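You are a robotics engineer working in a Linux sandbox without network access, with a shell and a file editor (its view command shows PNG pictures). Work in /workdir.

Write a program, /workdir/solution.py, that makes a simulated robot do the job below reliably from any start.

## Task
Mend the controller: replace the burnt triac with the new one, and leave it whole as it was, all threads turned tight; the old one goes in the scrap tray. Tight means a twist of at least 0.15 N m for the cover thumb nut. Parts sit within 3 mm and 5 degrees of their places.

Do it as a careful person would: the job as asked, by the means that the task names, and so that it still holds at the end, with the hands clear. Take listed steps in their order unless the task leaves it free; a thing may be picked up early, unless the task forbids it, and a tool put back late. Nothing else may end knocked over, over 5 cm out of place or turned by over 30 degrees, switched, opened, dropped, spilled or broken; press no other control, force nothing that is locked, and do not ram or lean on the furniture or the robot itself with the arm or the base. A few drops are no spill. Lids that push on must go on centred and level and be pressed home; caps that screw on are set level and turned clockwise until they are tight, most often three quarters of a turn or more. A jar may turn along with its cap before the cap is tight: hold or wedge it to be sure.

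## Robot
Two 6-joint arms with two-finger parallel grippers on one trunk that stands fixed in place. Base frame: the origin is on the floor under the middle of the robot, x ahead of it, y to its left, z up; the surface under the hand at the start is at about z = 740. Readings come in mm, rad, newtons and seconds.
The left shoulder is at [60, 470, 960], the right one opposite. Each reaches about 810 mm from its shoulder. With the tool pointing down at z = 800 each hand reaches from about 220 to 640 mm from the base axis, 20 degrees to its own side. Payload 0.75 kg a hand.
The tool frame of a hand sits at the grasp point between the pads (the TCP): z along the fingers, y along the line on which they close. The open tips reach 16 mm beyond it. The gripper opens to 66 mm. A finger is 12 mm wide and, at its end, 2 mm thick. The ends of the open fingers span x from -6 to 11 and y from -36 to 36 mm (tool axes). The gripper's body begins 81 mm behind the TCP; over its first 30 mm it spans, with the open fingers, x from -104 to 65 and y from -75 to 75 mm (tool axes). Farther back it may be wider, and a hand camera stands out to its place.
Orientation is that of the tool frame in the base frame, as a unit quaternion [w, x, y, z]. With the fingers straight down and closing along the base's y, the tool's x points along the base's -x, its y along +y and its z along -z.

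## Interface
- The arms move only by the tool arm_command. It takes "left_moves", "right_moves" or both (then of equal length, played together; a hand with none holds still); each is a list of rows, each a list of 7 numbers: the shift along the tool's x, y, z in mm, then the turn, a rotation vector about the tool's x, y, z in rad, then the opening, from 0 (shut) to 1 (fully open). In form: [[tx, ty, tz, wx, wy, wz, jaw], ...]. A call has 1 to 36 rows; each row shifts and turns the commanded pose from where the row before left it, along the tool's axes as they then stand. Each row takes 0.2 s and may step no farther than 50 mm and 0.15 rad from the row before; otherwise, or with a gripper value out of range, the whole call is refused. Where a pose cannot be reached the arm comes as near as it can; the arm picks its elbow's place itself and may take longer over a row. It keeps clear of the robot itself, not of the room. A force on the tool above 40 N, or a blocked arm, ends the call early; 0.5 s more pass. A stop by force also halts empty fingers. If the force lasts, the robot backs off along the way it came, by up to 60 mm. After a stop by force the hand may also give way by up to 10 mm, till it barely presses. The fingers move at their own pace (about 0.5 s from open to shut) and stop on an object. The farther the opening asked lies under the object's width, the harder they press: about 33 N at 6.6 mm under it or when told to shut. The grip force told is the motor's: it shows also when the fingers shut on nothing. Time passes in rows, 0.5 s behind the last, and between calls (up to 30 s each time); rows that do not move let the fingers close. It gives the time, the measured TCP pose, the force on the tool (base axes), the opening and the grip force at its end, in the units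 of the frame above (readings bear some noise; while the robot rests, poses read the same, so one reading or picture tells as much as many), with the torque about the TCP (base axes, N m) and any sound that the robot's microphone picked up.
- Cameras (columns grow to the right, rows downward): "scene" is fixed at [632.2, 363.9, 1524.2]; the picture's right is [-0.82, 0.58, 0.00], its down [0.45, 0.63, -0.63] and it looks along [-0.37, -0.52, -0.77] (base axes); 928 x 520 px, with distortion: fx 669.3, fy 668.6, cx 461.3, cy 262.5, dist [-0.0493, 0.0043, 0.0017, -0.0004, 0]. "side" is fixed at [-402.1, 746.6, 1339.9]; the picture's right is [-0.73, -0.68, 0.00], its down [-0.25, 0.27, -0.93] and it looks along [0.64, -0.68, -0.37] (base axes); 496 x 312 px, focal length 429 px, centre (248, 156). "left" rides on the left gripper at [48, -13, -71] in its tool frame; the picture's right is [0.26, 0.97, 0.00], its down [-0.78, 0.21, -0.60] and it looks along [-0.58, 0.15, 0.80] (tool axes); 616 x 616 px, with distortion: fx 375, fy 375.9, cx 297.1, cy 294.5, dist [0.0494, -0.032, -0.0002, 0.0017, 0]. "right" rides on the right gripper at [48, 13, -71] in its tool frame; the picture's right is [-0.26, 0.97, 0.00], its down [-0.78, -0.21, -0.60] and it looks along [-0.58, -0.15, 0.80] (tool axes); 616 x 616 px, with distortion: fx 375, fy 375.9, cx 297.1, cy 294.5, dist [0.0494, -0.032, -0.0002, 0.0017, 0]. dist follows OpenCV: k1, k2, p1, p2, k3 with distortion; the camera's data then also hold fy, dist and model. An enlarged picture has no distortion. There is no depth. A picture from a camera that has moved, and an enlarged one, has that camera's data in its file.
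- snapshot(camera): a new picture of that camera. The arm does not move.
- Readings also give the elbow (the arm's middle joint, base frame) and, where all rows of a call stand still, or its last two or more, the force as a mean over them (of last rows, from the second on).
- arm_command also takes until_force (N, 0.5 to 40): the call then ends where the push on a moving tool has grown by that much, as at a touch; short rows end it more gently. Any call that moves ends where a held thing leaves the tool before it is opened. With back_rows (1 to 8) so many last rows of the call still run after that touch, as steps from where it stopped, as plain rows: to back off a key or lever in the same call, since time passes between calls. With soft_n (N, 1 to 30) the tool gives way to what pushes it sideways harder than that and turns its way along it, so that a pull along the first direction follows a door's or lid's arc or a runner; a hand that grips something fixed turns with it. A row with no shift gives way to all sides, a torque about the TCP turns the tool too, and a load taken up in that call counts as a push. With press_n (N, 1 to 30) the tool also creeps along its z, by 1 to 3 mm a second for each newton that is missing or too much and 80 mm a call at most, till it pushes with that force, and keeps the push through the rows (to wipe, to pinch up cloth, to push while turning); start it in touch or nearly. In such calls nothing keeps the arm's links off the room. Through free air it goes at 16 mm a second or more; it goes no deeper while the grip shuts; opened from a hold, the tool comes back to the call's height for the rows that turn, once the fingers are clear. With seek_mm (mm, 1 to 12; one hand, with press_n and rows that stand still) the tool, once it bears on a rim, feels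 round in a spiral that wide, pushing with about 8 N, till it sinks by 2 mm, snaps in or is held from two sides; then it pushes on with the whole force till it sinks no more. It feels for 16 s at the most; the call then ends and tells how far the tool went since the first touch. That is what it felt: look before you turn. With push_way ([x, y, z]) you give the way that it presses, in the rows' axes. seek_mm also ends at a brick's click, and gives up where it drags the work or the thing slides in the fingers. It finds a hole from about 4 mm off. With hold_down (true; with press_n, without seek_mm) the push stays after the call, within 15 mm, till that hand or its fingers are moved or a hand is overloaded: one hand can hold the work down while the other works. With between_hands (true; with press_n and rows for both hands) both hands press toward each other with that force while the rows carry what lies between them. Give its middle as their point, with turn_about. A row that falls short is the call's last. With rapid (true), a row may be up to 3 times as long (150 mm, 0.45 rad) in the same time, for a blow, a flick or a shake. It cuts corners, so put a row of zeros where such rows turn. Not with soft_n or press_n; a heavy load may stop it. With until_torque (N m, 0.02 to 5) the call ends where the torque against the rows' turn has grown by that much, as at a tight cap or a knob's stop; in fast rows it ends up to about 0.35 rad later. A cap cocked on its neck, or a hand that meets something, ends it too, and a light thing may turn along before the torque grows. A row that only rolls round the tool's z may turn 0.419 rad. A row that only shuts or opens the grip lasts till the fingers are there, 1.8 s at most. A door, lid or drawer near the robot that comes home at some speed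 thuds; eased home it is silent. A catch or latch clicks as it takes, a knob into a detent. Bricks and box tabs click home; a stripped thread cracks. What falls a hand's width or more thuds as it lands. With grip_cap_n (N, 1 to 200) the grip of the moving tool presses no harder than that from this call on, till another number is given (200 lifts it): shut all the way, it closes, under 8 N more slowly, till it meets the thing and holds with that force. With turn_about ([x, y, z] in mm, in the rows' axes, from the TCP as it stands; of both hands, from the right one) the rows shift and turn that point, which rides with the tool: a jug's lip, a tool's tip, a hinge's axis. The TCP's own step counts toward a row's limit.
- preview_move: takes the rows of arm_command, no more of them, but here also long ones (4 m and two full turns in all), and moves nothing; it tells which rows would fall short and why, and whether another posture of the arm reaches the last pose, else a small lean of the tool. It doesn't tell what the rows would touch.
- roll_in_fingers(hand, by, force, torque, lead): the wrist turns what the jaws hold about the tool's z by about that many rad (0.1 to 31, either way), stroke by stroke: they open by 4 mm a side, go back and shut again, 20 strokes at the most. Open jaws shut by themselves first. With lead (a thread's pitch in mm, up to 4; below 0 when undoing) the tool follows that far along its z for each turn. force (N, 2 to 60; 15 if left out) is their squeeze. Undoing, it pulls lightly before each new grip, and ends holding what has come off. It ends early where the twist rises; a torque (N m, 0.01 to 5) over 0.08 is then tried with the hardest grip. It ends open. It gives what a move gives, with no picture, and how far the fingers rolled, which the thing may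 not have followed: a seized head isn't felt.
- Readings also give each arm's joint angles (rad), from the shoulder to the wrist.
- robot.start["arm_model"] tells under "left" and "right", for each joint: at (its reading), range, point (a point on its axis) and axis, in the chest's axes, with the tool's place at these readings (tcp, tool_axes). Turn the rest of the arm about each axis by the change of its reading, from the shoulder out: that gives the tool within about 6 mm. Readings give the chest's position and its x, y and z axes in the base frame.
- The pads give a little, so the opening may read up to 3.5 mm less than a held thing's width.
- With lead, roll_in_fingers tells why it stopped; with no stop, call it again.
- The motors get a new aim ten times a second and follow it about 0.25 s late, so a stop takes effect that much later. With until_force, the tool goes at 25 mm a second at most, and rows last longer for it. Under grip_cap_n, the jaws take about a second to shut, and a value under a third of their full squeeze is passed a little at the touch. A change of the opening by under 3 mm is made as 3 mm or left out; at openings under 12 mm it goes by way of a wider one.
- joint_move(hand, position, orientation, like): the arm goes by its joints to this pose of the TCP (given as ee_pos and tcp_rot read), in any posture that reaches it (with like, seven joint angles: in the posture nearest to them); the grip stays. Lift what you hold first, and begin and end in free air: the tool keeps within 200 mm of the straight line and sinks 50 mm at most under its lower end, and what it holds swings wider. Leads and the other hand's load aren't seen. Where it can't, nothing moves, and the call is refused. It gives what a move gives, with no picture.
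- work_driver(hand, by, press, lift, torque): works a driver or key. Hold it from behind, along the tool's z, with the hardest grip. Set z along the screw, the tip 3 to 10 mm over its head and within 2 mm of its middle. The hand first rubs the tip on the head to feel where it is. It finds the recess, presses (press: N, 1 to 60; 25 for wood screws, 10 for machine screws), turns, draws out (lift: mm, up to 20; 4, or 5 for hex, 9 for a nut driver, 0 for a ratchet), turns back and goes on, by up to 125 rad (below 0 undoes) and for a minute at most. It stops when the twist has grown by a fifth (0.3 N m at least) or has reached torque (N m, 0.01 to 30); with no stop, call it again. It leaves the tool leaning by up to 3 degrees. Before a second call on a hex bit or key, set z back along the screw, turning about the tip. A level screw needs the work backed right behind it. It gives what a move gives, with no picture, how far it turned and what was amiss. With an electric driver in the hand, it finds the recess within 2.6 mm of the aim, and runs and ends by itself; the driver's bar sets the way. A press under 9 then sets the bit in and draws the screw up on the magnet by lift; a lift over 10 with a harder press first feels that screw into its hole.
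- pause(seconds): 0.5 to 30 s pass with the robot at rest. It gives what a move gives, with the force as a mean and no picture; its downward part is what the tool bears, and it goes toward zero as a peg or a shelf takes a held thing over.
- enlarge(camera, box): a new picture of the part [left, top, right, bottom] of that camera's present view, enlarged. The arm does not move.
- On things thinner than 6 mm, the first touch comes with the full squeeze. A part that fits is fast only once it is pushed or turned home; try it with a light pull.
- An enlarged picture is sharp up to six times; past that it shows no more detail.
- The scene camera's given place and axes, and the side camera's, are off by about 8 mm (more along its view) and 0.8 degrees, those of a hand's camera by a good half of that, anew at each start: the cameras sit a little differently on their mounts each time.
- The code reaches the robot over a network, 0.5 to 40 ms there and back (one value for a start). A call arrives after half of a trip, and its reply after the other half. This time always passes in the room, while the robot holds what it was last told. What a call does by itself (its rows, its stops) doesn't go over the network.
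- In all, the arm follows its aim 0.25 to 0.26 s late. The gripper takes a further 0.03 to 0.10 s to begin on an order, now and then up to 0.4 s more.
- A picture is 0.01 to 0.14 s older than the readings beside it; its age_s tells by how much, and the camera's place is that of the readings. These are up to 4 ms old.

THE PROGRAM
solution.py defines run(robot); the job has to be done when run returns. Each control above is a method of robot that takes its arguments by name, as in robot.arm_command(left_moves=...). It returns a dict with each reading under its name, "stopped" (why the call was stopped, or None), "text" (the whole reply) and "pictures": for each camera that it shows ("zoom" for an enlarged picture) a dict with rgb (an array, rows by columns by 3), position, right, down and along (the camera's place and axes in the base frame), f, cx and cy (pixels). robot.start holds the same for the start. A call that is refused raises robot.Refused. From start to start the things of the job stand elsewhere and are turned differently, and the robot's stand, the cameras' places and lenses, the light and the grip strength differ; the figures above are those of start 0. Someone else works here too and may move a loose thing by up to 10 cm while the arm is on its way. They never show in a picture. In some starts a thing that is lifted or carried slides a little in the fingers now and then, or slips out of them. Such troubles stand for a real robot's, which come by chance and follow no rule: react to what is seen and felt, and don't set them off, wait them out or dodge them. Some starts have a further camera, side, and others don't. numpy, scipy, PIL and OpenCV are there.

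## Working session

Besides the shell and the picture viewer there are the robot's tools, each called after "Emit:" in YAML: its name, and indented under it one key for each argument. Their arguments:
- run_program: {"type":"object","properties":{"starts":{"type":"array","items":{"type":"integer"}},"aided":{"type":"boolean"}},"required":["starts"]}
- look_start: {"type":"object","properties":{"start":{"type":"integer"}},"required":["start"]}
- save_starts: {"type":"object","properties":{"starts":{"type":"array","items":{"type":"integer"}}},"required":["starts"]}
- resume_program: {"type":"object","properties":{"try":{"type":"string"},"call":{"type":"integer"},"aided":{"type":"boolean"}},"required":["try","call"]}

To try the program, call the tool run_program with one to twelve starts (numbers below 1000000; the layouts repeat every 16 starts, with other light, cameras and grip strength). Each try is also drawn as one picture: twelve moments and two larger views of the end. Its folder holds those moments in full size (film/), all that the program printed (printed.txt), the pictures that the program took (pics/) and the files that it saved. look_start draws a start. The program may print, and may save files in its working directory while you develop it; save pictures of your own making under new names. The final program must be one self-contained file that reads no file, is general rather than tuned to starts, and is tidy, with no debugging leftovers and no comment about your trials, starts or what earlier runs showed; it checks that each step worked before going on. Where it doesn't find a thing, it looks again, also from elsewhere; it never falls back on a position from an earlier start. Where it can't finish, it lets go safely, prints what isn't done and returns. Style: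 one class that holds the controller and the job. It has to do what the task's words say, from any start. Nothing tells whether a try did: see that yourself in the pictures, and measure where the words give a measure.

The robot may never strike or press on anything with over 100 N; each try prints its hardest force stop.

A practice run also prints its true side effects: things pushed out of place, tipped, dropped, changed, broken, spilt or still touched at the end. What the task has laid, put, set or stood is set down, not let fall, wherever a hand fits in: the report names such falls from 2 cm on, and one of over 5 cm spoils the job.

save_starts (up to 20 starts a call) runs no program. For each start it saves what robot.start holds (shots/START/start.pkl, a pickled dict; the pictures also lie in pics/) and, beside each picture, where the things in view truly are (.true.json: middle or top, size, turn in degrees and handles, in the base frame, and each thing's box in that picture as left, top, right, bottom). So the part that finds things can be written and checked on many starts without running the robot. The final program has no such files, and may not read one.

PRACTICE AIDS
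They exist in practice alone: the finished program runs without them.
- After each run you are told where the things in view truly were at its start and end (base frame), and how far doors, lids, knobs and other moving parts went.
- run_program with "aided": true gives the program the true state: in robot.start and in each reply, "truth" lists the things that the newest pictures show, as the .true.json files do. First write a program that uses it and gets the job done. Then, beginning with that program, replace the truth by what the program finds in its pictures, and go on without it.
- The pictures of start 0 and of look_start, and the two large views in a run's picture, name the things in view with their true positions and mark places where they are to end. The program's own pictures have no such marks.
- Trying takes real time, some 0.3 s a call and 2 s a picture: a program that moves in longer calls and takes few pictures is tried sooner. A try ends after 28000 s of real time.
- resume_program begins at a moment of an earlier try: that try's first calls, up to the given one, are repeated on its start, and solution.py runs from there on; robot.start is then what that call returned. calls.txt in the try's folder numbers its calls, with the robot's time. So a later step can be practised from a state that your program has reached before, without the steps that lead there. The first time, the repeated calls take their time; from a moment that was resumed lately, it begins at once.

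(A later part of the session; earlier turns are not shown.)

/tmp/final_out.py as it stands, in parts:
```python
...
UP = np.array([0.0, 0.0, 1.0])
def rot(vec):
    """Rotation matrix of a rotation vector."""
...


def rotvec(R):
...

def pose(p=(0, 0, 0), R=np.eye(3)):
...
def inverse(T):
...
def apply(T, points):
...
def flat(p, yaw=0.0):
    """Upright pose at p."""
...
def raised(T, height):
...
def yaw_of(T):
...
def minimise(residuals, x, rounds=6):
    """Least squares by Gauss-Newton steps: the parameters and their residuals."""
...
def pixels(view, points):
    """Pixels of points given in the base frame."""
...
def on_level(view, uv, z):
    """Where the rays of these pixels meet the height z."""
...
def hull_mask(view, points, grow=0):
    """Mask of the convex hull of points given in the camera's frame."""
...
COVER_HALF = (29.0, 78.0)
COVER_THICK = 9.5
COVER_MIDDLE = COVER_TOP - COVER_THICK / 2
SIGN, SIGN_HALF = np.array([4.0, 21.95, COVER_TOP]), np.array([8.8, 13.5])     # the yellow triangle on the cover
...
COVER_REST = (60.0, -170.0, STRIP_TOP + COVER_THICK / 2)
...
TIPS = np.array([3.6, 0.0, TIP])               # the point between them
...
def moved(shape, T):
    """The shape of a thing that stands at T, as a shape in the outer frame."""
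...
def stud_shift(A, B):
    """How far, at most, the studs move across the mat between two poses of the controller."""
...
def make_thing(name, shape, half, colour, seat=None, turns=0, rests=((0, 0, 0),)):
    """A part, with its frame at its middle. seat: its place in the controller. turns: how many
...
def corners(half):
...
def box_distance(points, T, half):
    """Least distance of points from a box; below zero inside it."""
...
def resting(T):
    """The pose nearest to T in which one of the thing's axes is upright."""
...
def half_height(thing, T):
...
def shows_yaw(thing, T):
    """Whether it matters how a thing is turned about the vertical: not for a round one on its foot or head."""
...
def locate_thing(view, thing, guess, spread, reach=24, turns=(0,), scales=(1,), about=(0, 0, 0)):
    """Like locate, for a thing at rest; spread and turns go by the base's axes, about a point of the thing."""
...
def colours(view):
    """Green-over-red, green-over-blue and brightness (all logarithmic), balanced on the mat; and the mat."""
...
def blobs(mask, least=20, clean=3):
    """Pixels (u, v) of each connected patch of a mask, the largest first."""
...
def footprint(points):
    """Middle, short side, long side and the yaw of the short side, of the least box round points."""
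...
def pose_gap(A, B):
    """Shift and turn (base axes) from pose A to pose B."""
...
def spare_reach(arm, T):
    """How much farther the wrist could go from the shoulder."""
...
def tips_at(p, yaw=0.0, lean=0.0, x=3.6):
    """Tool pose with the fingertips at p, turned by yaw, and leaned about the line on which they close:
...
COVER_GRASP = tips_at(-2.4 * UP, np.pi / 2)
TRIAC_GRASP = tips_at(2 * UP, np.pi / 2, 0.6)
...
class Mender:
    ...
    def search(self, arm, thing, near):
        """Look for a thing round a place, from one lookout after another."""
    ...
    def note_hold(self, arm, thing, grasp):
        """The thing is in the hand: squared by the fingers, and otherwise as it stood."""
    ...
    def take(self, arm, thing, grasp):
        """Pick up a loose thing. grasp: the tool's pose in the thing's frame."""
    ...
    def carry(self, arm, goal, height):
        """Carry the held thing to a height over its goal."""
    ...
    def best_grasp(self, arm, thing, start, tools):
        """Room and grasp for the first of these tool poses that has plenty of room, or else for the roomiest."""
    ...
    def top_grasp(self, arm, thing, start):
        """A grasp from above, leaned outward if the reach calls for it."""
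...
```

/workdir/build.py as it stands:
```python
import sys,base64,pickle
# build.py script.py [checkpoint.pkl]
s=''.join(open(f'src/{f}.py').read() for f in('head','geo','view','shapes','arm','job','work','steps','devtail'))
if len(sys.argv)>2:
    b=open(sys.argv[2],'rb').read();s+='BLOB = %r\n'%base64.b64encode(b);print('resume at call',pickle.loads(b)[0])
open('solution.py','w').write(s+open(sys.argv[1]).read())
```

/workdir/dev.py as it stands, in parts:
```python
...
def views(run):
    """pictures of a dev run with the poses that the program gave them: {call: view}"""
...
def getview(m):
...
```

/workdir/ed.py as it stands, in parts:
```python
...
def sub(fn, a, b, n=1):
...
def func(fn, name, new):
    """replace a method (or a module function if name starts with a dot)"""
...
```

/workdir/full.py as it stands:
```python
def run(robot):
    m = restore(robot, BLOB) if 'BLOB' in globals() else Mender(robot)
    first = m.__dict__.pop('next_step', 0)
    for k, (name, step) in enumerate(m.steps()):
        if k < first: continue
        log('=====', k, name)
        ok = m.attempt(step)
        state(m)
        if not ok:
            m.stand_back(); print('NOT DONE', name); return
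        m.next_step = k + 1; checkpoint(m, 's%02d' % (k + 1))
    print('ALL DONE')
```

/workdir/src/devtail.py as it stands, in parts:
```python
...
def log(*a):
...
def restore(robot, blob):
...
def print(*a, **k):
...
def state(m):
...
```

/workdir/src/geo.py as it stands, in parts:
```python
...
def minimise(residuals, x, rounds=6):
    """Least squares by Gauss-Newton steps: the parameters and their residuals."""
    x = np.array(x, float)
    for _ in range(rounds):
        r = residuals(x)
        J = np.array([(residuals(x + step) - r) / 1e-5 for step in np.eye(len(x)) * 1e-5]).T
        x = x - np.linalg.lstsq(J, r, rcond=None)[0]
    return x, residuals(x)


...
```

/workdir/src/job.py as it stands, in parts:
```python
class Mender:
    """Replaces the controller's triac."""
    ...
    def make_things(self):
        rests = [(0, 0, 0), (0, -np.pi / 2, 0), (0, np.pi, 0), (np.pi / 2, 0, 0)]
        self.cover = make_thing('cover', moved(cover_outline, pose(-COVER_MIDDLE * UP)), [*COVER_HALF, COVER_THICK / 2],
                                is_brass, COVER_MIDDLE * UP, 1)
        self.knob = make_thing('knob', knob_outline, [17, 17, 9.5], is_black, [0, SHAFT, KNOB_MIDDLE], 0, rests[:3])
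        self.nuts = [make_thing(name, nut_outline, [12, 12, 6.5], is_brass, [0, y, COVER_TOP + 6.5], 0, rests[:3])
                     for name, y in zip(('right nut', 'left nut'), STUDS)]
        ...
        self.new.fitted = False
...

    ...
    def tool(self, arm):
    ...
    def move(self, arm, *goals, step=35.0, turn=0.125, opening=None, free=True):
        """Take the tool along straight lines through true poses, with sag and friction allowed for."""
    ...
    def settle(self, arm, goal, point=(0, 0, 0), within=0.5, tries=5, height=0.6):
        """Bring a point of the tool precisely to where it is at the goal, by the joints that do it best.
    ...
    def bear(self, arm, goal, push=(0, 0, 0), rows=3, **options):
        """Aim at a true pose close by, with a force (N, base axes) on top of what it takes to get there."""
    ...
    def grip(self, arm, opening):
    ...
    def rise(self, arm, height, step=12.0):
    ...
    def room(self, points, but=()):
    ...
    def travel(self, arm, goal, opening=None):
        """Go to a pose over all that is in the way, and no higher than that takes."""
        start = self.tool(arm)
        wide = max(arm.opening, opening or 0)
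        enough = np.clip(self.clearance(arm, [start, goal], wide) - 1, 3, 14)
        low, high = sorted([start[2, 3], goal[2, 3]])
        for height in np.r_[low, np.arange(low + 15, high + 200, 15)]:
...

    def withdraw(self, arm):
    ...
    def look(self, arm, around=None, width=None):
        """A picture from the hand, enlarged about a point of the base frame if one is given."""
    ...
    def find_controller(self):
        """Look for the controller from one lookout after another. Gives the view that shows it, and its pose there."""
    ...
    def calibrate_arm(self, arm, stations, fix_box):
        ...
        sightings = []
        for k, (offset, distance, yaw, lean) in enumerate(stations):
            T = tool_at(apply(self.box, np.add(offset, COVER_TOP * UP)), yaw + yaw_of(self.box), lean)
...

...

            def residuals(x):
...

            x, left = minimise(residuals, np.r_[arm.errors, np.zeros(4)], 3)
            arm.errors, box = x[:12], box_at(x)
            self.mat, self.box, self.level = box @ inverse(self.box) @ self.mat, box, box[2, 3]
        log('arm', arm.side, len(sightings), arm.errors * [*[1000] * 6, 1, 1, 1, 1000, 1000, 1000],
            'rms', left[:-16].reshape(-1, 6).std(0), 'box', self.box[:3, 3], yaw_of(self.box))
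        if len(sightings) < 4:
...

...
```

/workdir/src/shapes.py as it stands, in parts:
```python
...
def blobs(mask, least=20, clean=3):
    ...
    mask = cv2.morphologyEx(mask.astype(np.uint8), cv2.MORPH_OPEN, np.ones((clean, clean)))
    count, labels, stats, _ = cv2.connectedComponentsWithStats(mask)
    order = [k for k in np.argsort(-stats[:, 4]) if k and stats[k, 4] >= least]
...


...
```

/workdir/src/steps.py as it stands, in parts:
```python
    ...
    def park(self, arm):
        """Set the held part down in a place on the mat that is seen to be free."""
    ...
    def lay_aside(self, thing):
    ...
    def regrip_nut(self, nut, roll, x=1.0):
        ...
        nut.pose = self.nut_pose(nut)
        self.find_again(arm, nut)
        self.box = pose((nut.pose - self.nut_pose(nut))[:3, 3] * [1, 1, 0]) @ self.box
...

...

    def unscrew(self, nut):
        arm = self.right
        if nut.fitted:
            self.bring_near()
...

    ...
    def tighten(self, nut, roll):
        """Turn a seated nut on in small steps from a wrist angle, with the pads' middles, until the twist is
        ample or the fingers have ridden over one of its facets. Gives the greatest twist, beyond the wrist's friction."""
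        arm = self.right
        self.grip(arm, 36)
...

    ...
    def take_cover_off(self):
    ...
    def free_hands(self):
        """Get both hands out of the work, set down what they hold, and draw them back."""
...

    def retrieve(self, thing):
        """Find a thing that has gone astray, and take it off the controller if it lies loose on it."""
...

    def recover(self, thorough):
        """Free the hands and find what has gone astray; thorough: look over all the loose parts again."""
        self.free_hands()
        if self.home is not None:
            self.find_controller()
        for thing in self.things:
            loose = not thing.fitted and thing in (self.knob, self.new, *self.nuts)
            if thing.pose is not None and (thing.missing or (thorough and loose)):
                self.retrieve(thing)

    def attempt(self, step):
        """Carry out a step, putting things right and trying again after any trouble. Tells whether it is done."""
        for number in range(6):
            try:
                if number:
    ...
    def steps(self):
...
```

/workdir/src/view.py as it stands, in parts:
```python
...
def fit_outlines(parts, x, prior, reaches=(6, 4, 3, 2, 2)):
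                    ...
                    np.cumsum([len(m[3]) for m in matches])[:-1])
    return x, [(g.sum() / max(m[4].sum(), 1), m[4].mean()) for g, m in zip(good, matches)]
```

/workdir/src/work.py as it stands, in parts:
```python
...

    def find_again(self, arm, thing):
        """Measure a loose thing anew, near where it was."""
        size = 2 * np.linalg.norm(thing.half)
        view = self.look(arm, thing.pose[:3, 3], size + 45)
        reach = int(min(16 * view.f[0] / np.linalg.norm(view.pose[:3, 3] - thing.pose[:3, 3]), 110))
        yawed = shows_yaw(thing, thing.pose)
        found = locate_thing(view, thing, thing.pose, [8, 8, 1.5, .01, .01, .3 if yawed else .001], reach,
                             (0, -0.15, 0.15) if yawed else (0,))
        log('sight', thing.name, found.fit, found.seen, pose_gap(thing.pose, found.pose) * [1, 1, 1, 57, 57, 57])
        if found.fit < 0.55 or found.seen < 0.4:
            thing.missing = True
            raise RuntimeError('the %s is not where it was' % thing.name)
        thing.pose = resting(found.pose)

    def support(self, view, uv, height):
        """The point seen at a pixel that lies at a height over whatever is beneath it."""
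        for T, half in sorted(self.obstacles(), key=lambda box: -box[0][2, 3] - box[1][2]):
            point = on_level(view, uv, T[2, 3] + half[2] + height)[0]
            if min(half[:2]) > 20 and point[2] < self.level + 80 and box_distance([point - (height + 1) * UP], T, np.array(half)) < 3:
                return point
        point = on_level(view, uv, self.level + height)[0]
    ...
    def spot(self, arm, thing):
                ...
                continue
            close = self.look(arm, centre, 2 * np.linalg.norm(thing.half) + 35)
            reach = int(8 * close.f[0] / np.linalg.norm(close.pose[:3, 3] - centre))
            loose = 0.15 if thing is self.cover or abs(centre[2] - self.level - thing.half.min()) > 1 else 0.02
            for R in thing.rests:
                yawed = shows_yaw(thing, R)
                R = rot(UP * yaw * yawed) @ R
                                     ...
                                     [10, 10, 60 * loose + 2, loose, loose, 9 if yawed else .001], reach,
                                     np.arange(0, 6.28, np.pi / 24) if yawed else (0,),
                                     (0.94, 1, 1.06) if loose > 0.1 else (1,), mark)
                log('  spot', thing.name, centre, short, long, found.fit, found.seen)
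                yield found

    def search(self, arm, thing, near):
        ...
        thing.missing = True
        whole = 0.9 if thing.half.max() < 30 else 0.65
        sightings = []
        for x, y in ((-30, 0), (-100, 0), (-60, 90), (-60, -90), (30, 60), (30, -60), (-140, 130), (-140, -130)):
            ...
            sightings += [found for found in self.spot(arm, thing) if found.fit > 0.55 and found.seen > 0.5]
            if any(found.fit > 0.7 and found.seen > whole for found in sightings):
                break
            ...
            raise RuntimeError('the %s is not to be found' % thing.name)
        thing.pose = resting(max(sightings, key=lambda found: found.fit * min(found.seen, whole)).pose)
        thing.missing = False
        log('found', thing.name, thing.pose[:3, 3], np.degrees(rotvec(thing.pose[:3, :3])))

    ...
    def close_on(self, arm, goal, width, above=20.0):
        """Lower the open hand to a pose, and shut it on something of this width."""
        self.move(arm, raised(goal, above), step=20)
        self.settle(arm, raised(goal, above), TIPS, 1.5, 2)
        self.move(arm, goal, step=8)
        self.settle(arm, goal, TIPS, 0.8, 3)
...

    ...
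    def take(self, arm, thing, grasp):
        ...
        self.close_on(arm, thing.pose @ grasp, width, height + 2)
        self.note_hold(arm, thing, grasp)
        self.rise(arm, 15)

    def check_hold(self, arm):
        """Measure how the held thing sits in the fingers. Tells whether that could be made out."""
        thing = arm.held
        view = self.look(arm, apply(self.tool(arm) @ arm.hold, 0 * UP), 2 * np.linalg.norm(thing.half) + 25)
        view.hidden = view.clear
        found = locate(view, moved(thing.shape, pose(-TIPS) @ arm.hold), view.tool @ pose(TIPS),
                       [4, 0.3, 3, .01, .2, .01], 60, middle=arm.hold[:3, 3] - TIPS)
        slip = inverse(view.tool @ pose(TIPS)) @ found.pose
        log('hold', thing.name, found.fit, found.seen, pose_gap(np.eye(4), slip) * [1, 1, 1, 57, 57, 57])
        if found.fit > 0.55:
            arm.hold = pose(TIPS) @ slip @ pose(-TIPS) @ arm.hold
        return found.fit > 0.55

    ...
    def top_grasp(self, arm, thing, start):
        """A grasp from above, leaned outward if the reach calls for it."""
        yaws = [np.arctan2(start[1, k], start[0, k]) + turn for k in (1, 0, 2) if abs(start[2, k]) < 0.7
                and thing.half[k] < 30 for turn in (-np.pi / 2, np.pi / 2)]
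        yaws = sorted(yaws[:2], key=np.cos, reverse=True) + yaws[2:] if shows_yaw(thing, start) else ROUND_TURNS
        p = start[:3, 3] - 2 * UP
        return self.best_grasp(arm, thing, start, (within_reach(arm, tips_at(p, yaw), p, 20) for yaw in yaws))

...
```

View /workdir/view/a.png

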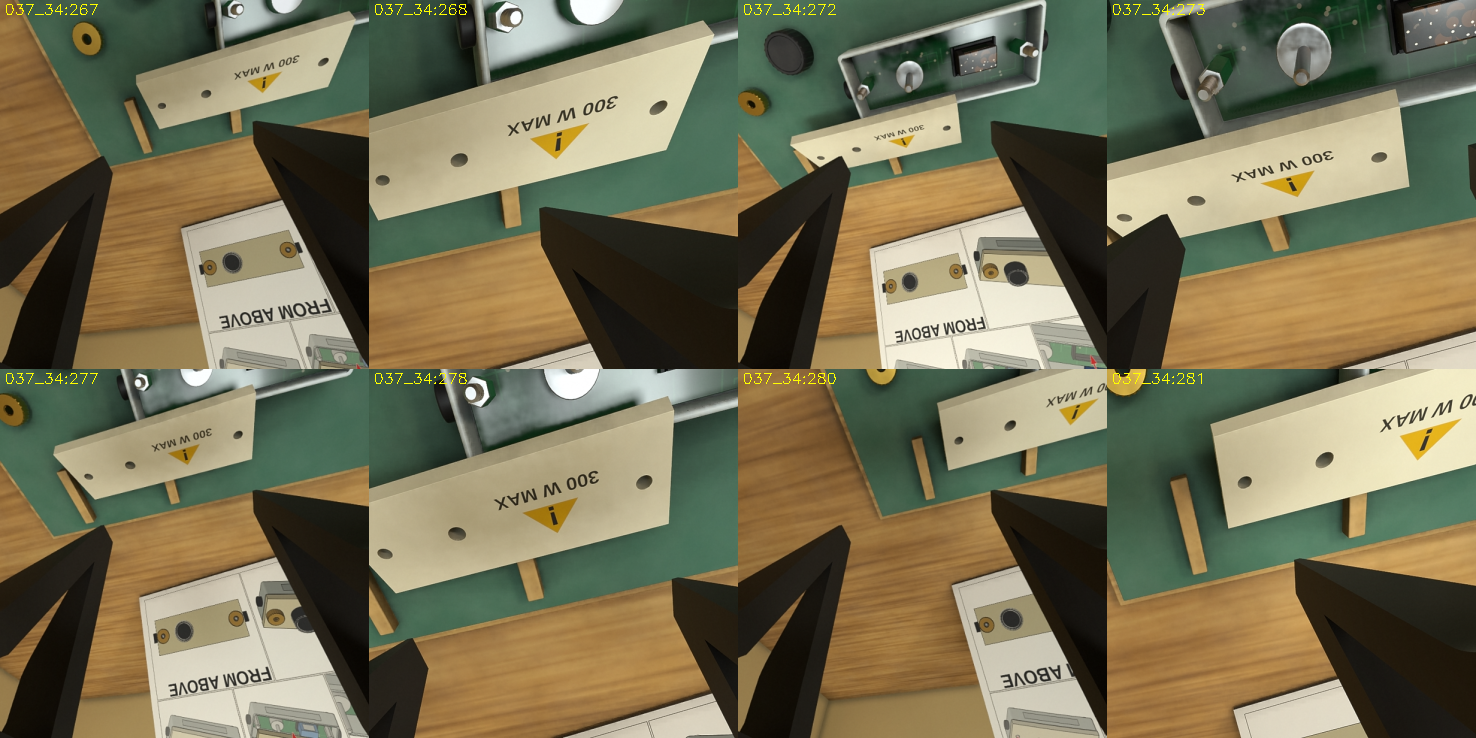

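```bash
cd /workdir; grep -n "spot cover\|found cover" runs/03[4-7]*/log.txt | grep -v 037_start34 | cut -c1-140; cat > a37.py <<'EOF'
from dev import *
class R: Refused=KeyError
m=Mender.__new__(Mender); m.make_things(); cover=m.cover
rests=[rot(t) for t in [(0,0,0),(0,.45,0),(0,-.45,0),(.25,0,0),(-.25,0,0)]]
def test(run,calls):
    V=views(run)
    for n in calls:
        if n not in V: continue
        view=getview(V[n]); level=V[n]['level']
        mask=cover.colour(*colours(view)[:3])&(view.hidden==0)
        mask=cv2.morphologyEx(mask.astype(np.uint8),cv2.MORPH_CLOSE,np.ones((7,7)))
        mark,size=SIGN-COVER_MIDDLE*UP,SIGN_HALF
        for patch in blobs(mask,120,5):
            centre=on_level(view,patch.mean(0),level+9.5)[0]
            middle,short,long,yaw=footprint(on_level(view,patch,centre[2]))
            ok=(0.9*size.min()<short and 1.1*size.max()<long<2.8*np.linalg.norm(size))
            if np.hypot(*(centre[:2]-[450,-140]))>60: continue
            print(n,'patch',centre,round(short,1),round(long,1),ok)
            reach=int(8*view.f[0]/np.linalg.norm(view.pose[:3,3]-centre))
            for R in rests:
                t=time.time()
                R=rot(UP*yaw)@R
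                height=centre[2]+half_height(cover,pose(0*UP,R))-cover.half.min()
                place=on_level(view,pixels(view,[*middle,centre[2]]),height)[0]
                f=locate_thing(view,cover,pose(place,R)@pose(-mark),[10,10,11,.15,.15,9],reach,np.arange(0,6.28,np.pi/24),(.94,1,1.06),mark)
                print('    %.2f %.2f'%(f.fit,f.seen),f.pose[:3,3],np.degrees(rotvec(f.pose[:3,:3])),'%.1fs'%(time.time()-t))
test('runs/037_start34',[267,270,272,275,277,280,283,422,425,440])
EOF
python3 a37.py
```

```text
runs/037_start21/log.txt:148:[374]   spot cover [ 452.25 -182.37  757.95] 15.237 21.729 1.000 0.860
runs/037_start21/log.txt:149:[374] found cover [ 444.06 -204.69  765.89] [-0.   -0.    0.54]
267 patch [ 447.12 -135.26  760.58] 12.6 23.4 True
    0.63 1.00 [ 441.81 -159.87  745.91] [ 1.05 -3.84  0.72] 0.3s
    0.99 1.00 [ 434.2  -163.49  780.71] [ 0.74 26.24  0.86] 0.3s
    0.62 1.00 [ 440.21 -164.16  754.31] [  1.27 -35.23   0.41] 0.3s
    0.41 0.97 [ 429.31 -169.23  779.73] [12.33  6.94  6.37] 0.2s
    0.40 1.00 [ 436.   -163.11  761.91] [-7.42  2.89 -2.99] 0.2s
272 patch [ 451.97 -144.97  760.58] 11.2 21.4 True
    0.66 0.94 [ 440.86 -161.01  759.85] [0.57 9.84 0.56] 0.3s
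    1.00 0.92 [ 434.59 -162.84  781.31] [ 0.99 26.3   0.99] 0.3s
    0.46 0.89 [ 441.47 -162.66  776.86] [  0.74 -21.62   0.42] 0.3s
    0.43 0.94 [ 439.61 -162.03  761.17] [7.88 8.13 5.43] 0.3s
    0.50 0.91 [ 435.75 -162.16  786.23] [-8.13 -3.36 -2.12] 0.3s
275 patch [ 450.6  -128.94  760.58] 12.9 13.8 False
    0.61 0.56 [ 444.   -148.44  749.15] [0.71 5.75 0.66] 0.3s
    0.99 0.53 [ 433.41 -163.96  780.79] [ 0.68 26.37  0.8 ] 0.3s
    0.48 0.57 [ 438.92 -167.35  779.33] [ -9.32 -17.91  -1.12] 0.3s
    0.62 0.47 [ 434.64 -165.97  784.38] [-1.88 -1.63 -0.21] 0.3s
    0.60 0.56 [ 436.87 -157.58  765.14] [-0.53 12.    0.15] 0.3s
277 patch [ 446.11 -141.65  760.58] 13.8 25.1 True
    0.60 1.00 [ 436.8  -159.28  760.93] [0.95 5.5  0.77] 0.3s
    0.99 1.00 [ 434.64 -162.7   781.03] [ 0.95 26.25  0.98] 0.3s
    0.60 1.00 [ 438.55 -169.42  756.32] [  1.21 -26.28   0.48] 0.3s
    0.38 1.00 [ 436.7  -165.79  763.19] [17.78  9.48  8.4 ] 0.3s
    0.57 1.00 [ 435.24 -166.82  767.85] [ 0.89 10.49  0.8 ] 0.3s
280 patch [ 444.58 -129.22  760.58] 13.6 25.0 True
    0.73 0.65 [ 432.3  -163.58  774.96] [ 0.5  15.05  0.71] 0.3s
    0.99 0.68 [ 433.39 -163.96  781.1 ] [ 0.62 26.64  0.82] 0.3s
    0.48 0.74 [ 441.8  -162.67  766.06] [  5.8  -32.15  -0.34] 0.3s
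    0.43 0.65 [ 433.54 -163.38  777.83] [ 3.99 14.85  0.1 ] 0.3s
    0.45 0.71 [ 434.01 -168.65  792.15] [-12.96  -1.92  -0.5 ] 0.2s
422 patch [ 475.21 -124.83  760.58] 17.1 17.7 True
    0.96 0.95 [ 476.75 -147.38  766.85] [-7.16  1.62 26.22] 0.2s
    0.96 0.95 [ 476.75 -147.38  766.87] [-7.15  1.64 26.22] 0.3s
    0.38 0.93 [ 481.24 -145.28  760.2 ] [ 11.65 -26.42  26.42] 0.3s
    0.63 0.95 [ 477.11 -146.44  763.96] [ 6.77  6.1  31.74] 0.3s
    0.96 0.95 [ 476.75 -147.38  766.86] [-7.16  1.62 26.22] 0.3s
425 patch [ 477.74 -125.4   760.58] 15.2 16.6 True
    0.95 0.89 [ 476.01 -148.17  767.32] [-7.06  1.73 26.2 ] 0.3s
    0.37 0.95 [ 486.47 -149.91  770.36] [-4.87 25.4  34.66] 0.3s
    0.43 0.88 [ 472.55 -147.25  773.58] [  6.73 -20.37  30.25] 0.3s
    0.92 0.89 [ 475.57 -148.18  767.79] [-6.66  2.   26.5 ] 0.3s
    0.94 0.89 [ 475.85 -148.18  767.5 ] [-6.98  1.8  26.28] 0.3s
440 patch [ 473.8  -124.92  760.58] 17.7 18.1 True
    0.98 1.00 [ 476.71 -147.34  766.92] [-7.23  1.64 26.15] 0.3s
    0.98 1.00 [ 476.7  -147.33  766.92] [-7.26  1.66 26.14] 0.3s
    0.61 1.00 [ 476.39 -147.4   767.3 ] [-7.89 -1.71 25.02] 0.3s
    0.98 1.00 [ 476.71 -147.33  766.92] [-7.23  1.64 26.15] 0.3s
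    0.97 1.00 [ 476.71 -147.32  766.91] [-7.27  1.63 26.14] 0.2s
```

```bash
cd /workdir; cp -r src src_old5; cat > e30.py <<'EOF'
from ed import *
sub('job','''        self.cover = make_thing('cover', moved(cover_outline, pose(-COVER_MIDDLE * UP)), [*COVER_HALF, COVER_THICK / 2],
                                is_brass, COVER_MIDDLE * UP, 1)
''','''        tilts = [(pitch, roll, 0) for pitch in (0, -0.25, 0.25) for roll in (0, -0.3, 0.3, -0.6, 0.6)]
        self.cover = make_thing('cover', moved(cover_outline, pose(-COVER_MIDDLE * UP)), [*COVER_HALF, COVER_THICK / 2],
                                is_brass, COVER_MIDDLE * UP, 1, tilts)
''')
func('work','find_again','''
    def find_again(self, arm, thing):
        """Measure a loose thing anew, near where it was."""
        size = 2 * np.linalg.norm(thing.half)
        view = self.look(arm, thing.pose[:3, 3], size + 45)
        reach = int(min(16 * view.f[0] / np.linalg.norm(view.pose[:3, 3] - thing.pose[:3, 3]), 110))
        yawed = shows_yaw(thing, thing.pose)
        for height, tilt in ((1.5, 0.01), (3, 0.15)):
            found = locate_thing(view, thing, thing.pose, [8, 8, height, tilt, tilt, .3 if yawed else .001], reach,
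                                 (0, -0.15, 0.15) if yawed else (0,))
            log('sight', thing.name, found.fit, found.seen, pose_gap(thing.pose, found.pose) * [1, 1, 1, 57, 57, 57])
            if found.fit > (0.75 if thing is self.cover else 0.55) and found.seen > 0.4:
                return self.note_pose(thing, found.pose)
        thing.missing = True
        raise RuntimeError('the %s is not where it was' % thing.name)

    def note_pose(self, thing, seen):
        """Small parts are taken to lie level; the cover is long enough to lean on things."""
        thing.pose, thing.missing = seen if thing is self.cover else resting(seen), False
''')
sub('work','''            close = self.look(arm, centre, 2 * np.linalg.norm(thing.half) + 35)
''','''            close = view if thing is self.cover else self.look(arm, centre, 2 * np.linalg.norm(thing.half) + 35)
''')
sub('work','''        whole = 0.9 if thing.half.max() < 30 else 0.65
''','''        whole, sure = 0.9 if thing.half.max() < 30 else 0.65, 0.85 if thing is self.cover else 0.7
''')
sub('work','if any(found.fit > 0.7 and','if any(found.fit > sure and')
sub('work','''        thing.pose = resting(max(sightings, key=lambda found: found.fit * min(found.seen, whole)).pose)
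        thing.missing = False
''','''        self.note_pose(thing, max(sightings, key=lambda found: found.fit * min(found.seen, whole)).pose)
''')
sub('work','''        self.move(arm, raised(goal, above), step=20)
        self.settle(arm, raised(goal, above), TIPS, 1.5, 2)
''','''        over = pose(above * (UP - goal[2, 1] * goal[:3, 1])) @ goal
        self.move(arm, over, step=20)
        self.settle(arm, over, TIPS, 1.5, 2)
''')
sub('work','''        self.note_hold(arm, thing, grasp)
        self.rise(arm, 15)
''','''        self.note_hold(arm, thing, grasp)
        if thing is self.cover and self.over_controller(thing):
            self.lift_straight(arm)
        else:
            self.rise(arm, 15)

    def lift_straight(self, arm):
        """Lift in short steps, so that nothing jams on the studs."""
        start = self.tool(arm)
        for height in (5, 11, 19, 28, 40):
            self.bear(arm, raised(start, height))

    def over_controller(self, thing):
        return (np.abs(apply(inverse(self.box), thing.pose[:3, 3])[:2]) < np.add(COVER_HALF, 5)).all()
''')
sub('work','''        """A grasp from above, leaned outward if the reach calls for it."""
''','''        """A grasp from above, leaned outward if the reach calls for it."""
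        if thing is self.cover:
            return self.best_grasp(arm, thing, start, (
                start @ tips_at([0, y, -2.4], yaw, lean) for y in (0, -20, 20) for lean in (0, 0.25, -0.25, 0.5, -0.5)
                for yaw in (np.pi / 2, -np.pi / 2)))
''')
sub('steps','''            start = self.tool(arm)
            for height in (5, 11, 19, 28, 40):
                self.bear(arm, raised(start, height))
        self.lay_aside(cover)''','''            self.lift_straight(arm)
        self.lay_aside(cover)''')
func('steps','retrieve','''
    def astray(self, thing):
        """Whether a part is lost, or lies loose where it is in the way."""
        if thing.pose is None or thing.missing or thing.fitted:
            return thing.pose is not None and thing.missing
        if thing is self.cover:
            return stud_shift(thing.pose, self.mat @ pose(COVER_REST)) > 10
        return self.over_controller(thing)

    def retrieve(self, thing):
        """Find a part anew, and lay it aside if it is in the way."""
        arm = self.left if thing in (self.old, self.new, self.tray) else self.right
        thing.fitted = False
        self.search(arm, thing, thing.pose[:3, 3])
        if thing in (self.old, *self.nuts):
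            off = np.abs(apply(inverse(self.box @ thing.seat), thing.pose[:3, 3]))
            thing.fitted = (off < ([7, 7, 12] if thing in self.nuts else 4.5)).all()
        if self.astray(thing):
            self.take(arm, thing, self.top_grasp(arm, thing, thing.pose)[1])
            self.park(arm)
        self.withdraw(arm)
''')
func('steps','recover','''
    def recover(self, thorough):
        """Free the hands and find what has gone astray; thorough: look over all the loose parts again."""
        self.free_hands()
        if self.home is None:
            return
        if self.astray(self.cover):
            self.retrieve(self.cover)
        self.find_controller()
        for thing in self.things:
            loose = thing.pose is not None and not thing.fitted and thing in (self.knob, self.new, *self.nuts)
            if self.astray(thing) or (thorough and loose):
                self.retrieve(thing)
''')
EOF
python3 e30.py; grep -h "sight cover" runs/03[5-7]*/log.txt | grep -v "0.4[0-9]* 0.8" | awk '{printf "%s/%s ", $4,$5}'; python3 build.py full.py runs/037_start34/ck_s06.pkl
```

```text
1.000/0.824 1.000/0.785 1.000/0.785 1.000/0.795 1.000/0.834 1.000/0.792 0.145/0.831 1.000/0.818 1.000/0.834 1.000/0.827 1.000/0.779 1.000/0.827 1.000/0.818 1.000/0.821 resume at call 245
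```

```bash
cd /workdir; cat > e31.py <<'EOF'
from ed import *
sub('work','''            for R in thing.rests:
''','''            scales = np.arange(0.76, 1.1, 0.06) if thing is self.cover else (0.94, 1, 1.06) if loose > 0.1 else (1,)
            for R in thing.rests:
''')
sub('work','''                                     np.arange(0, 6.28, np.pi / 24) if yawed else (0,),
                                     (0.94, 1, 1.06) if loose > 0.1 else (1,), mark)
                log('  spot', thing.name, centre, short, long, found.fit, found.seen)
''','''                                     np.arange(0, 6.28, np.pi / 24) if yawed else (0,), scales, mark)
                if thing is not self.cover or found.fit > 0.7: log('  spot', thing.name, centre, short, long, found.fit, found.seen)
''')
EOF
python3 e31.py
cat > t3.py <<'EOF'
def run(robot):
    m = restore(robot, BLOB)
    arm, cover = m.right, m.cover
    m.take_cover_off(); state(m)
    for off, yaw in (((8, 5, 28), 0.1), ((45, -50, 28), 0.0), ((0, 0, 24), 0), ((-40, 20, 28), 0.2), ((25, -85, 28), 0.5), ((55, -20, 28), 0.9)):
        log('===== drop', off, yaw)
        m.take(arm, cover, COVER_GRASP)
        m.carry(arm, m.box @ cover.seat @ flat(off, yaw), 0)
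        cover.pose, cover.missing, arm.held = m.tool(arm) @ arm.hold, True, None
        m.grip(arm, 66); m.rise(arm, 50); state(m)
        for k in range(4):
            try:
                m.recover(False); break
            except m.troubles as t:
                print('Trouble: %s' % t); state(m)
        state(m)
EOF
python3 build.py t3.py runs/037_start34/ck_s06.pkl
```

```text
resume at call 245
```

Emit:
resume_program:
  try: "037_start34"
  call: 245
  aided: true

```text
start 34: the program crashed; ended at 317 s after 12 calls; force stops 0; side effects: mend box was pushed out of place; picture: runs/038_start34/film.png
truly, at the start (base frame, mm): cream cover middle [444.0, -47.0, 790.0], turned -90.0 degrees; triac middle [292.0, 87.0, 759.0], turned -49.0 degrees; cover thumb nut middle [444.0, 19.0, 801.0], turned -90.0 degrees; cover thumb nut middle [444.0, -113.0, 801.0], turned -90.0 degrees; black controller knob middle [444.0, -73.0, 807.0], turned -90.0 degrees; scrap tray top [449.0, 158.0, 755.0], turned -90.0 degrees; controller housing middle [444.0, -47.0, 781.0], turned -90.0 degrees; green project board middle [399.0, -47.0, 751.0], turned -90.0 degrees; scrap tray middle [449.0, 158.0, 760.0], turned -90.0 degrees; controller leaflet middle [705.0, -39.0, 873.0], turned -81.0 degrees
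truly, at the end (base frame, mm): cream cover middle [440.0, -173.0, 779.0], turned -94.0 degrees; triac middle [292.0, 87.0, 759.0], turned -49.0 degrees; cover thumb nut middle [323.0, -297.0, 757.0], turned -95.0 degrees; cover thumb nut middle [375.0, -276.0, 757.0], turned -97.0 degrees; black controller knob middle [345.0, -216.0, 760.0], turned -89.0 degrees; burnt triac middle [387.0, -63.0, 772.0], turned -91.0 degrees; scrap tray top [449.0, 158.0, 755.0], turned -90.0 degrees; controller housing middle [386.0, -93.0, 781.0], turned -91.0 degrees; green project board middle [399.0, -47.0, 751.0], turned -90.0 degrees; scrap tray middle [449.0, 158.0, 760.0], turned -90.0 degrees; controller leaflet middle [705.0, -39.0, 873.0], turned -81.0 degrees; blue t-shirt middle [603.0, 484.0, 786.0], its own corners (two of the hem, then the upper outer ends) [[561.0, 386.0, 742.0], [579.0, 418.0, 741.0], [642.0, 387.0, 770.0], [629.0, 388.0, 744.0]], the middle of its top edge [624.0, 543.0, 819.0], 12% lying open
Traceback (most recent call last):
  File "solution.py", line 2080, in run
    m.take_cover_off(); state(m)
    ~~~~~~~~~~~~~~~~^^
  File "solution.py", line 1830, in take_cover_off
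    self.lay_aside(cover)
    ~~~~~~~~~~~~~~^^^^^^^
  File "solution.py", line 1527, in lay_aside
    self.park(self.right)
    ~~~~~~~~~^^^^^^^^^^^^
  File "solution.py", line 1499, in park
    return self.put_down(arm, self.mat @ pose(COVER_REST))
           ~~~~~~~~~~~~~^^^^^^^^^^^^^^^^^^^^^^^^^^^^^^^^^^
  File "solution.py", line 1394, in put_down
    self.carry(arm, goal, 16)
    ~~~~~~~~~~^^^^^^^^^^^^^^^
  File "solution.py", line 1382, in carry
    self.travel(arm, raised(goal, height) @ inverse(arm.hold))
    ~~~~~~~~~~~^^^^^^^^^^^^^^^^^^^^^^^^^^^^^^^^^^^^^^^^^^^^^^^
  File "solution.py", line 1051, in travel
    self.move(arm, *way, goal, opening=opening)
    ~~~~~~~~~^^^^^^^^^^^^^^^^^^^^^^^^^^^^^^^^^^
  File "solution.py", line 943, in move
    stopped = self.play(arm, aims)
  File "solution.py", line 902, in play
    self.lose_hold(arm)
    ~~~~~~~~~~~~~~^^^^^
  File "solution.py", line 910, in lose_hold
    raise RuntimeError('the %s has slipped out of the fingers' % thing.name)
RuntimeError: the cover has slipped out of the fingers
```

```bash
cd /workdir; sed -i 's/    m.take_cover_off(); state(m)/    m.attempt(m.take_cover_off); state(m)/' t3.py; python3 build.py t3.py runs/037_start34/ck_s06.pkl
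```

```text
resume at call 245
```

Emit:
resume_program:
  try: "037_start34"
  call: 245
  aided: true

```text
start 34: the program ran to its end; ended at 750 s after 287 calls; force stops 0; side effects: mend box was pushed out of place; picture: runs/039_start34/film.png
truly, at the start (base frame, mm): cream cover middle [444.0, -47.0, 790.0], turned -90.0 degrees; triac middle [292.0, 87.0, 759.0], turned -49.0 degrees; cover thumb nut middle [444.0, 19.0, 801.0], turned -90.0 degrees; cover thumb nut middle [444.0, -113.0, 801.0], turned -90.0 degrees; black controller knob middle [444.0, -73.0, 807.0], turned -90.0 degrees; scrap tray top [449.0, 158.0, 755.0], turned -90.0 degrees; controller housing middle [444.0, -47.0, 781.0], turned -90.0 degrees; green project board middle [399.0, -47.0, 751.0], turned -90.0 degrees; scrap tray middle [449.0, 158.0, 760.0], turned -90.0 degrees; controller leaflet middle [705.0, -39.0, 873.0], turned -81.0 degrees
truly, at the end (base frame, mm): cream cover middle [460.0, -216.0, 768.0], turned -90.0 degrees; triac middle [292.0, 87.0, 759.0], turned -49.0 degrees; cover thumb nut middle [323.0, -297.0, 757.0], turned -95.0 degrees; cover thumb nut middle [375.0, -276.0, 757.0], turned -97.0 degrees; black controller knob middle [345.0, -216.0, 760.0], turned -89.0 degrees; burnt triac middle [387.0, -63.0, 772.0], turned -91.0 degrees; scrap tray top [449.0, 158.0, 755.0], turned -90.0 degrees; controller housing middle [386.0, -93.0, 781.0], turned -91.0 degrees; scrap tray middle [449.0, 158.0, 760.0], turned -90.0 degrees; green project board middle [399.0, -47.0, 751.0], turned -90.0 degrees; controller leaflet middle [705.0, -39.0, 873.0], turned -81.0 degrees; blue t-shirt middle [603.0, 484.0, 786.0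], its own corners (two of the hem, then the upper outer ends) [[561.0, 386.0, 742.0], [579.0, 418.0, 741.0], [642.0, 387.0, 770.0], [629.0, 388.0, 744.0]], the middle of its top edge [624.0, 543.0, 819.0], 12% lying open
[294] Trouble: something is in the way of the right fingers
[503] Trouble: the cover has slipped out of the fingers
```

```bash
cd /workdir; cut -c1-170 runs/039_start34/log.txt | grep -v "  spot"
```

```text
[247] controller 1.000 0.795 [-0.65 -0.68 -0.13 -0.   -0.12 -1.24]
[253] gripped 57.100
[260] hold cover 0.987 0.736 [-0.33 -0.04  0.08  0.16 -0.08 -0.11]
[263] put cover [ 1.13  0.39  0.08 -0.07 -0.16  0.16]
[267] TRUTH [('cream cover', [460, -217, 768], -90, 0), ('triac', [292, 87, 759], -49, 90), ('cover thumb nu', [323, -297, 757], -95, 0), ('cover thumb nu', [375, -276, 7
[267] ===== drop (8, 5, 28) 0.100
[269] sight cover 1.000 0.808 [-0.15 -0.67  0.13 -0.03 -0.03 -0.15]
[273] gripped 57.100
[278] TRUTH [('cream cover', [458, -95, 763], -90, 5), ('triac', [292, 87, 759], -49, 90), ('cover thumb nu', [323, -297, 757], -95, 0), ('cover thumb nu', [375, -276, 75
[282] found cover [458.95 -96.05 763.1 ] [-4.92 -0.1  -0.7 ]
[284] sight cover 1.000 1.000 [-0.5  -0.08  0.18 -0.08  0.14 -0.03]
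[294] settled 6 [-4.95  2.19 -1.75 12.84 -9.97  1.69]
[294] TROUBLE Trouble: something is in the way of the right fingers ['recover', 'retrieve', 'take', 'close_on']
[295] TRUTH [('cream cover', [462, -95, 763], -90, 5), ('triac', [292, 87, 759], -49, 90), ('cover thumb nu', [323, -297, 757], -95, 0), ('cover thumb nu', [375, -276, 75
[302] found cover [462.04 -95.41 763.42] [-4.92 -0.02  0.07]
[304] sight cover 1.000 0.906 [-0.   -0.5  -0.4   0.02 -0.05  0.12]
[310] gripped 57.100
[313] hold cover 0.956 0.818 [-1.26 -0.03  0.05  0.05  0.01 -0.81]
[317] put cover [ 1.76  2.34 -0.    0.15 -0.42  0.  ]
[323] controller? 0.971 1.000 [386.73 -93.94 750.51] -0.026
[323] controller? 0.871 1.000 [386.68 -93.92 750.6 ] 3.117
[323] controller? 0.971 1.000 [386.73 -93.95 750.51] -0.026
[324] TRUTH [('cream cover', [461, -215, 768], -90, 0), ('triac', [292, 87, 759], -49, 90), ('cover thumb nu', [323, -297, 757], -95, 0), ('cover thumb nu', [375, -276, 7
[324] ===== drop (45, -50, 28) 0.000
[326] sight cover 1.000 0.808 [ 0.47 -0.42 -0.24  0.06 -0.09 -0.04]
[333] gripped 57.100
[338] TRUTH [('cream cover', [439, -137, 778], -106, 27), ('triac', [292, 87, 759], -49, 90), ('cover thumb nu', [323, -297, 757], -95, 0), ('cover thumb nu', [375, -276,
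[342] found cover [ 439.4  -137.83  778.64] [ -3.79  26.09 -17.11]
[344] sight cover 0.990 0.664 [-0.14  0.34 -0.04 -0.35  0.16 -0.05]
[350] gripped 57.100
[353] hold cover 0.933 0.733 [ 0.27 -0.13 -1.17 -0.02  0.28 -0.12]
[356] put cover [-0.25  0.23  0.39  0.26 -0.41 -0.07]
[362] controller? 0.968 1.000 [387.02 -94.18 750.32] -0.025
[362] controller? 0.860 1.000 [387.   -94.17 750.38] 3.117
[362] controller? 0.971 1.000 [387.02 -94.19 750.32] -0.025
[363] TRUTH [('cream cover', [460, -216, 768], -90, 0), ('triac', [292, 87, 759], -49, 90), ('cover thumb nu', [323, -297, 757], -95, 0), ('cover thumb nu', [375, -276, 7
[363] ===== drop (0, 0, 24) 0
[365] sight cover 1.000 0.808 [ 0.61  0.01 -0.03  0.   -0.12  0.2 ]
[369] gripped 57.100
[374] TRUTH [('cream cover', [386, -93, 790], -91, 0), ('triac', [292, 87, 759], -49, 90), ('cover thumb nu', [323, -297, 757], -95, 0), ('cover thumb nu', [375, -276, 75
[378] found cover [386.51 -93.35 790.24] [-0.1  -0.14 -1.66]
[380] sight cover 1.000 0.906 [-0.12  0.09  0.32  0.01 -0.23 -0.05]
[384] gripped 57.100
[391] hold cover 0.924 0.811 [ 0.14 -0.11 -0.31 -0.28  0.25 -0.34]
[393] put cover [ 0.88 -0.63  0.16  0.18 -0.28 -0.22]
[399] controller? 0.968 1.000 [386.88 -94.11 750.15] -0.026
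[399] controller? 0.867 1.000 [386.86 -94.09 750.23] 3.117
[399] controller? 0.968 1.000 [386.89 -94.1  750.15] -0.025
[400] TRUTH [('cream cover', [461, -217, 768], -90, 0), ('triac', [292, 87, 759], -49, 90), ('cover thumb nu', [323, -297, 757], -95, 0), ('cover thumb nu', [375, -276, 7
[400] ===== drop (-40, 20, 28) 0.200
[402] sight cover 1.000 0.814 [ 1.51  0.58 -0.19  0.   -0.09 -0.12]
[407] gripped 57.100
[412] TRUTH [('cream cover', [338, -78, 774], -91, 43), ('triac', [292, 87, 759], -49, 90), ('cover thumb nu', [323, -297, 757], -95, 0), ('cover thumb nu', [375, -276, 7
[424] found cover [338.92 -78.4  775.28] [ -0.46 -42.39  -1.31]
[426] sight cover 0.886 0.544 [-0.41 -0.06  0.26 -0.28  0.07 -0.08]
[434] gripped 57.100
[437] hold cover 0.996 0.730 [ 0.16 -0.09  0.31  0.77 -0.16  0.15]
[440] put cover [ 0.49 -0.95 -0.   -0.15  0.03 -0.07]
[446] controller? 0.968 1.000 [386.97 -94.18 749.92] -0.026
[446] controller? 0.853 1.000 [386.96 -94.17 749.98] 3.116
[446] controller? 0.968 1.000 [386.97 -94.18 749.92] -0.026
[447] TRUTH [('cream cover', [459, -218, 768], -90, 0), ('triac', [292, 87, 759], -49, 90), ('cover thumb nu', [323, -297, 757], -95, 0), ('cover thumb nu', [375, -276, 7
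[447] ===== drop (25, -85, 28) 0.500
[449] sight cover 1.000 0.811 [ 0.28  0.02  0.09  0.07 -0.13 -0.04]
[453] gripped 57.100
[458] TRUTH [('cream cover', [403, -181, 793], -57, 29), ('triac', [292, 87, 759], -49, 90), ('cover thumb nu', [323, -297, 757], -95, 0), ('cover thumb nu', [375, -276, 
[462] found cover [ 403.03 -182.12  793.13] [27.77  8.23 31.84]
[464] sight cover 0.990 0.635 [-1.05 -0.65 -0.77  0.13 -0.25 -0.19]
[468] gripped 57.100
[471] hold cover 0.982 0.730 [-0.07 -0.03 -0.08  0.01  0.09 -0.04]
[473] put cover [-0.09 -0.11 -0.05  0.02 -0.08 -0.03]
[479] controller? 0.968 1.000 [386.89 -94.01 750.21] -0.025
[479] controller? 0.871 1.000 [386.85 -94.   750.3 ] 3.117
[479] controller? 0.968 1.000 [386.89 -94.   750.22] -0.025
[480] TRUTH [('cream cover', [459, -218, 768], -90, 0), ('triac', [292, 87, 759], -49, 90), ('cover thumb nu', [323, -297, 757], -95, 0), ('cover thumb nu', [375, -276, 7
[480] ===== drop (55, -20, 28) 0.900
[482] sight cover 1.000 0.808 [ 0.13 -0.49  0.16  0.02 -0.1  -0.01]
[486] gripped 57.100
[491] TRUTH [('cream cover', [474, -107, 771], -31, 18), ('triac', [292, 87, 759], -49, 90), ('cover thumb nu', [323, -297, 757], -95, 0), ('cover thumb nu', [375, -276, 
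[495] found cover [ 473.9  -108.23  771.41] [10.07 16.47 59.69]
[497] sight cover 1.000 0.980 [-0.09 -0.09 -0.17  0.06  0.08 -0.  ]
[501] gripped 57.100
[503] !! stopped in row 1 (right hand): the held thing left the tool; the commanded  []
[503] TROUBLE Trouble: the cover has slipped out of the fingers ['recover', 'retrieve', 'park', 'put_down', 'carry', 'travel', 'move', 'play', 'lose_hold']
[504] TRUTH [('cream cover', [471, -108, 771], -31, 19), ('triac', [292, 87, 759], -49, 90), ('cover thumb nu', [323, -297, 757], -95, 0), ('cover thumb nu', [375, -276, 
[512] found cover [ 471.71 -109.41  771.36] [10.21 16.67 59.5 ]
[514] sight cover 0.996 0.818 [-0.   -0.08  0.03  0.2   0.03  0.02]
[520] gripped 57.100
[523] hold cover 1.000 0.733 [-0.43 -0.06 -0.27  0.4   0.02 -0.09]
[525] put cover [ 1.55  1.15  0.13  0.26 -0.22  0.  ]
[531] controller? 0.971 1.000 [386.7  -93.6  750.58] -0.025
[531] controller? 0.863 1.000 [386.7  -93.6  750.62] 3.117
[531] controller? 0.971 1.000 [386.7  -93.6  750.58] -0.025
[532] TRUTH [('cream cover', [460, -216, 768], -90, 0), ('triac', [292, 87, 759], -49, 90), ('cover thumb nu', [323, -297, 757], -95, 0), ('cover thumb nu', [375, -276, 7
```

```bash
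cd /workdir; cat > e32.py <<'EOF'
from ed import *
func('geo','.wrap','')
func('geo','.tilt_of','')
sub('shapes','    count, labels, stats, _ =','    _, labels, stats, _ =')
sub('job','for k, (offset, distance, yaw, lean) in enumerate(stations):','for offset, distance, yaw, lean in stations:')
sub('job','''            x, left = minimise(residuals, np.r_[arm.errors, np.zeros(4)], 3)
''','''            x = minimise(residuals, np.r_[arm.errors, np.zeros(4)], 3)
''')
sub('job',"""            'rms', left[:-16].reshape(-1, 6).std(0), 'box',""","""            'rms', residuals(x)[:-16].reshape(-1, 6).std(0), 'box',""")
sub('geo','"""Least squares by Gauss-Newton steps: the parameters and their residuals."""','"""Least squares by Gauss-Newton steps."""')
sub('geo','    return x, residuals(x)\n','    return x\n')
sub('steps','''    def unscrew(self, nut):
        arm = self.right
''','''    def unscrew(self, nut):
''')
EOF
python3 e32.py; grep -n "minimise" src/*.py; python3 final.py /tmp/f.py; awk 'length>120{print FILENAME": "NR": "$0}' /tmp/f.py
```

```text
src/geo.py:52:def minimise(residuals, x, rounds=6):
src/job.py:356:            x = minimise(residuals, np.r_[arm.errors, np.zeros(4)], 3)
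unused in is_brass {'light'}
unused in is_blue {'light'}
unused in is_orange {'light'}
undefined set()
no attr set()
long [879, 996, 1062, 1246, 1580, 1594, 1713]
1967 lines
/tmp/f.py: 879:             count = int(max(np.linalg.norm(step[:3, 3]) / 49.5, np.linalg.norm(turn) / (0.41 if rolling else 0.148))) + 1
/tmp/f.py: 996:         boxes.append((self.mat @ pose([150, 0, -10], rot([0, 0.3, 0])) @ pose([50, 0, 140]), [50, 260, 140]))   # leaflet
/tmp/f.py: 1062:             view.hidden = view.hidden + hull_mask(view, apply(inverse(arm.mount) @ arm.hold, corners(arm.held.half + 2)))
/tmp/f.py: 1246:             if min(half[:2]) > 20 and point[2] < self.level + 80 and box_distance([point - (height + 1) * UP], T, np.array(half)) < 3:
/tmp/f.py: 1580:                     and spare_reach(self.left, box @ self.new.seat @ TRIAC_GRASP) > 55 and self.room(points, ['housing']) > 6
/tmp/f.py: 1594:         stops = [flat([*p, self.box[2, 3]], yaw_of(goal)) @ hold for p in (self.box[:2, 3], (near[0], far[1]), goal[:2, 3])]
/tmp/f.py: 1713:         ample or the fingers have ridden over one of its facets. Gives the greatest twist, beyond the wrist's friction."""
```

```bash
cd /workdir; cat > e33.py <<'EOF'
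from ed import *
sub('job','''            count = int(max(np.linalg.norm(step[:3, 3]) / 49.5, np.linalg.norm(turn) / (0.41 if rolling else 0.148))) + 1
''','''            most = 0.41 if rolling else 0.148
            count = int(max(np.linalg.norm(step[:3, 3]) / 49.5, np.linalg.norm(turn) / most)) + 1
''')
sub('job','''        boxes.append((self.mat @ pose([150, 0, -10], rot([0, 0.3, 0])) @ pose([50, 0, 140]), [50, 260, 140]))   # leaflet
        boxes.append((pose([0, 0, 700]), [150, 600, 145]))                                        # the robot's stand
        return boxes + [(thing.pose, thing.half) for thing in self.things
                        if thing.pose is not None and not thing.fitted and not thing.missing and thing.name not in but
                        and thing is not self.left.held and thing is not self.right.held]
''','''        leaflet = self.mat @ pose([150, 0, -10], rot([0, 0.3, 0])) @ pose([50, 0, 140]), [50, 260, 140]
        stand = pose([0, 0, 700]), [150, 600, 145]
        loose = [(thing.pose, thing.half) for thing in self.things
                 if thing.pose is not None and not thing.fitted and not thing.missing and thing.name not in but
                 and thing is not self.left.held and thing is not self.right.held]
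        return boxes + [leaflet, stand] + loose
''')
sub('job','''            view.hidden = view.hidden + hull_mask(view, apply(inverse(arm.mount) @ arm.hold, corners(arm.held.half + 2)))
''','''            load = apply(inverse(arm.mount) @ arm.hold, corners(arm.held.half + 2))
            view.hidden = view.hidden + hull_mask(view, load)
''')
sub('work','''            if min(half[:2]) > 20 and point[2] < self.level + 80 and box_distance([point - (height + 1) * UP], T, np.array(half)) < 3:
''','''            beside = box_distance([point - (height + 1) * UP], T, np.array(half))
            if min(half[:2]) > 20 and point[2] < self.level + 80 and beside < 3:
''')
sub('steps','''                    and spare_reach(self.left, box @ self.new.seat @ TRIAC_GRASP) > 55 and self.room(points, ['housing']) > 6
''','''                    and spare_reach(self.left, box @ self.new.seat @ TRIAC_GRASP) > 55
                    and self.room(points, ['housing']) > 6
''')
sub('steps','''        stops = [flat([*p, self.box[2, 3]], yaw_of(goal)) @ hold for p in (self.box[:2, 3], (near[0], far[1]), goal[:2, 3])]
''','''        stops = [flat([*p, self.box[2, 3]], yaw_of(goal)) @ hold
                 for p in (self.box[:2, 3], (near[0], far[1]), goal[:2, 3])]
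''')
sub('steps','''        """Turn a seated nut on in small steps from a wrist angle, with the pads' middles, until the twist is
        ample or the fingers have ridden over one of its facets. Gives the greatest twist, beyond the wrist's friction."""
''','''        """Turn a seated nut on in small steps from a wrist angle, with the pads' middles, until the twist is ample
        or the fingers have ridden over one of its facets. Gives the greatest twist, beyond the wrist's friction."""
''')
EOF
python3 e33.py; python3 final.py
```

```text
unused in is_brass {'light'}
unused in is_blue {'light'}
unused in is_orange {'light'}
undefined set()
no attr set()
long []
1973 lines
```

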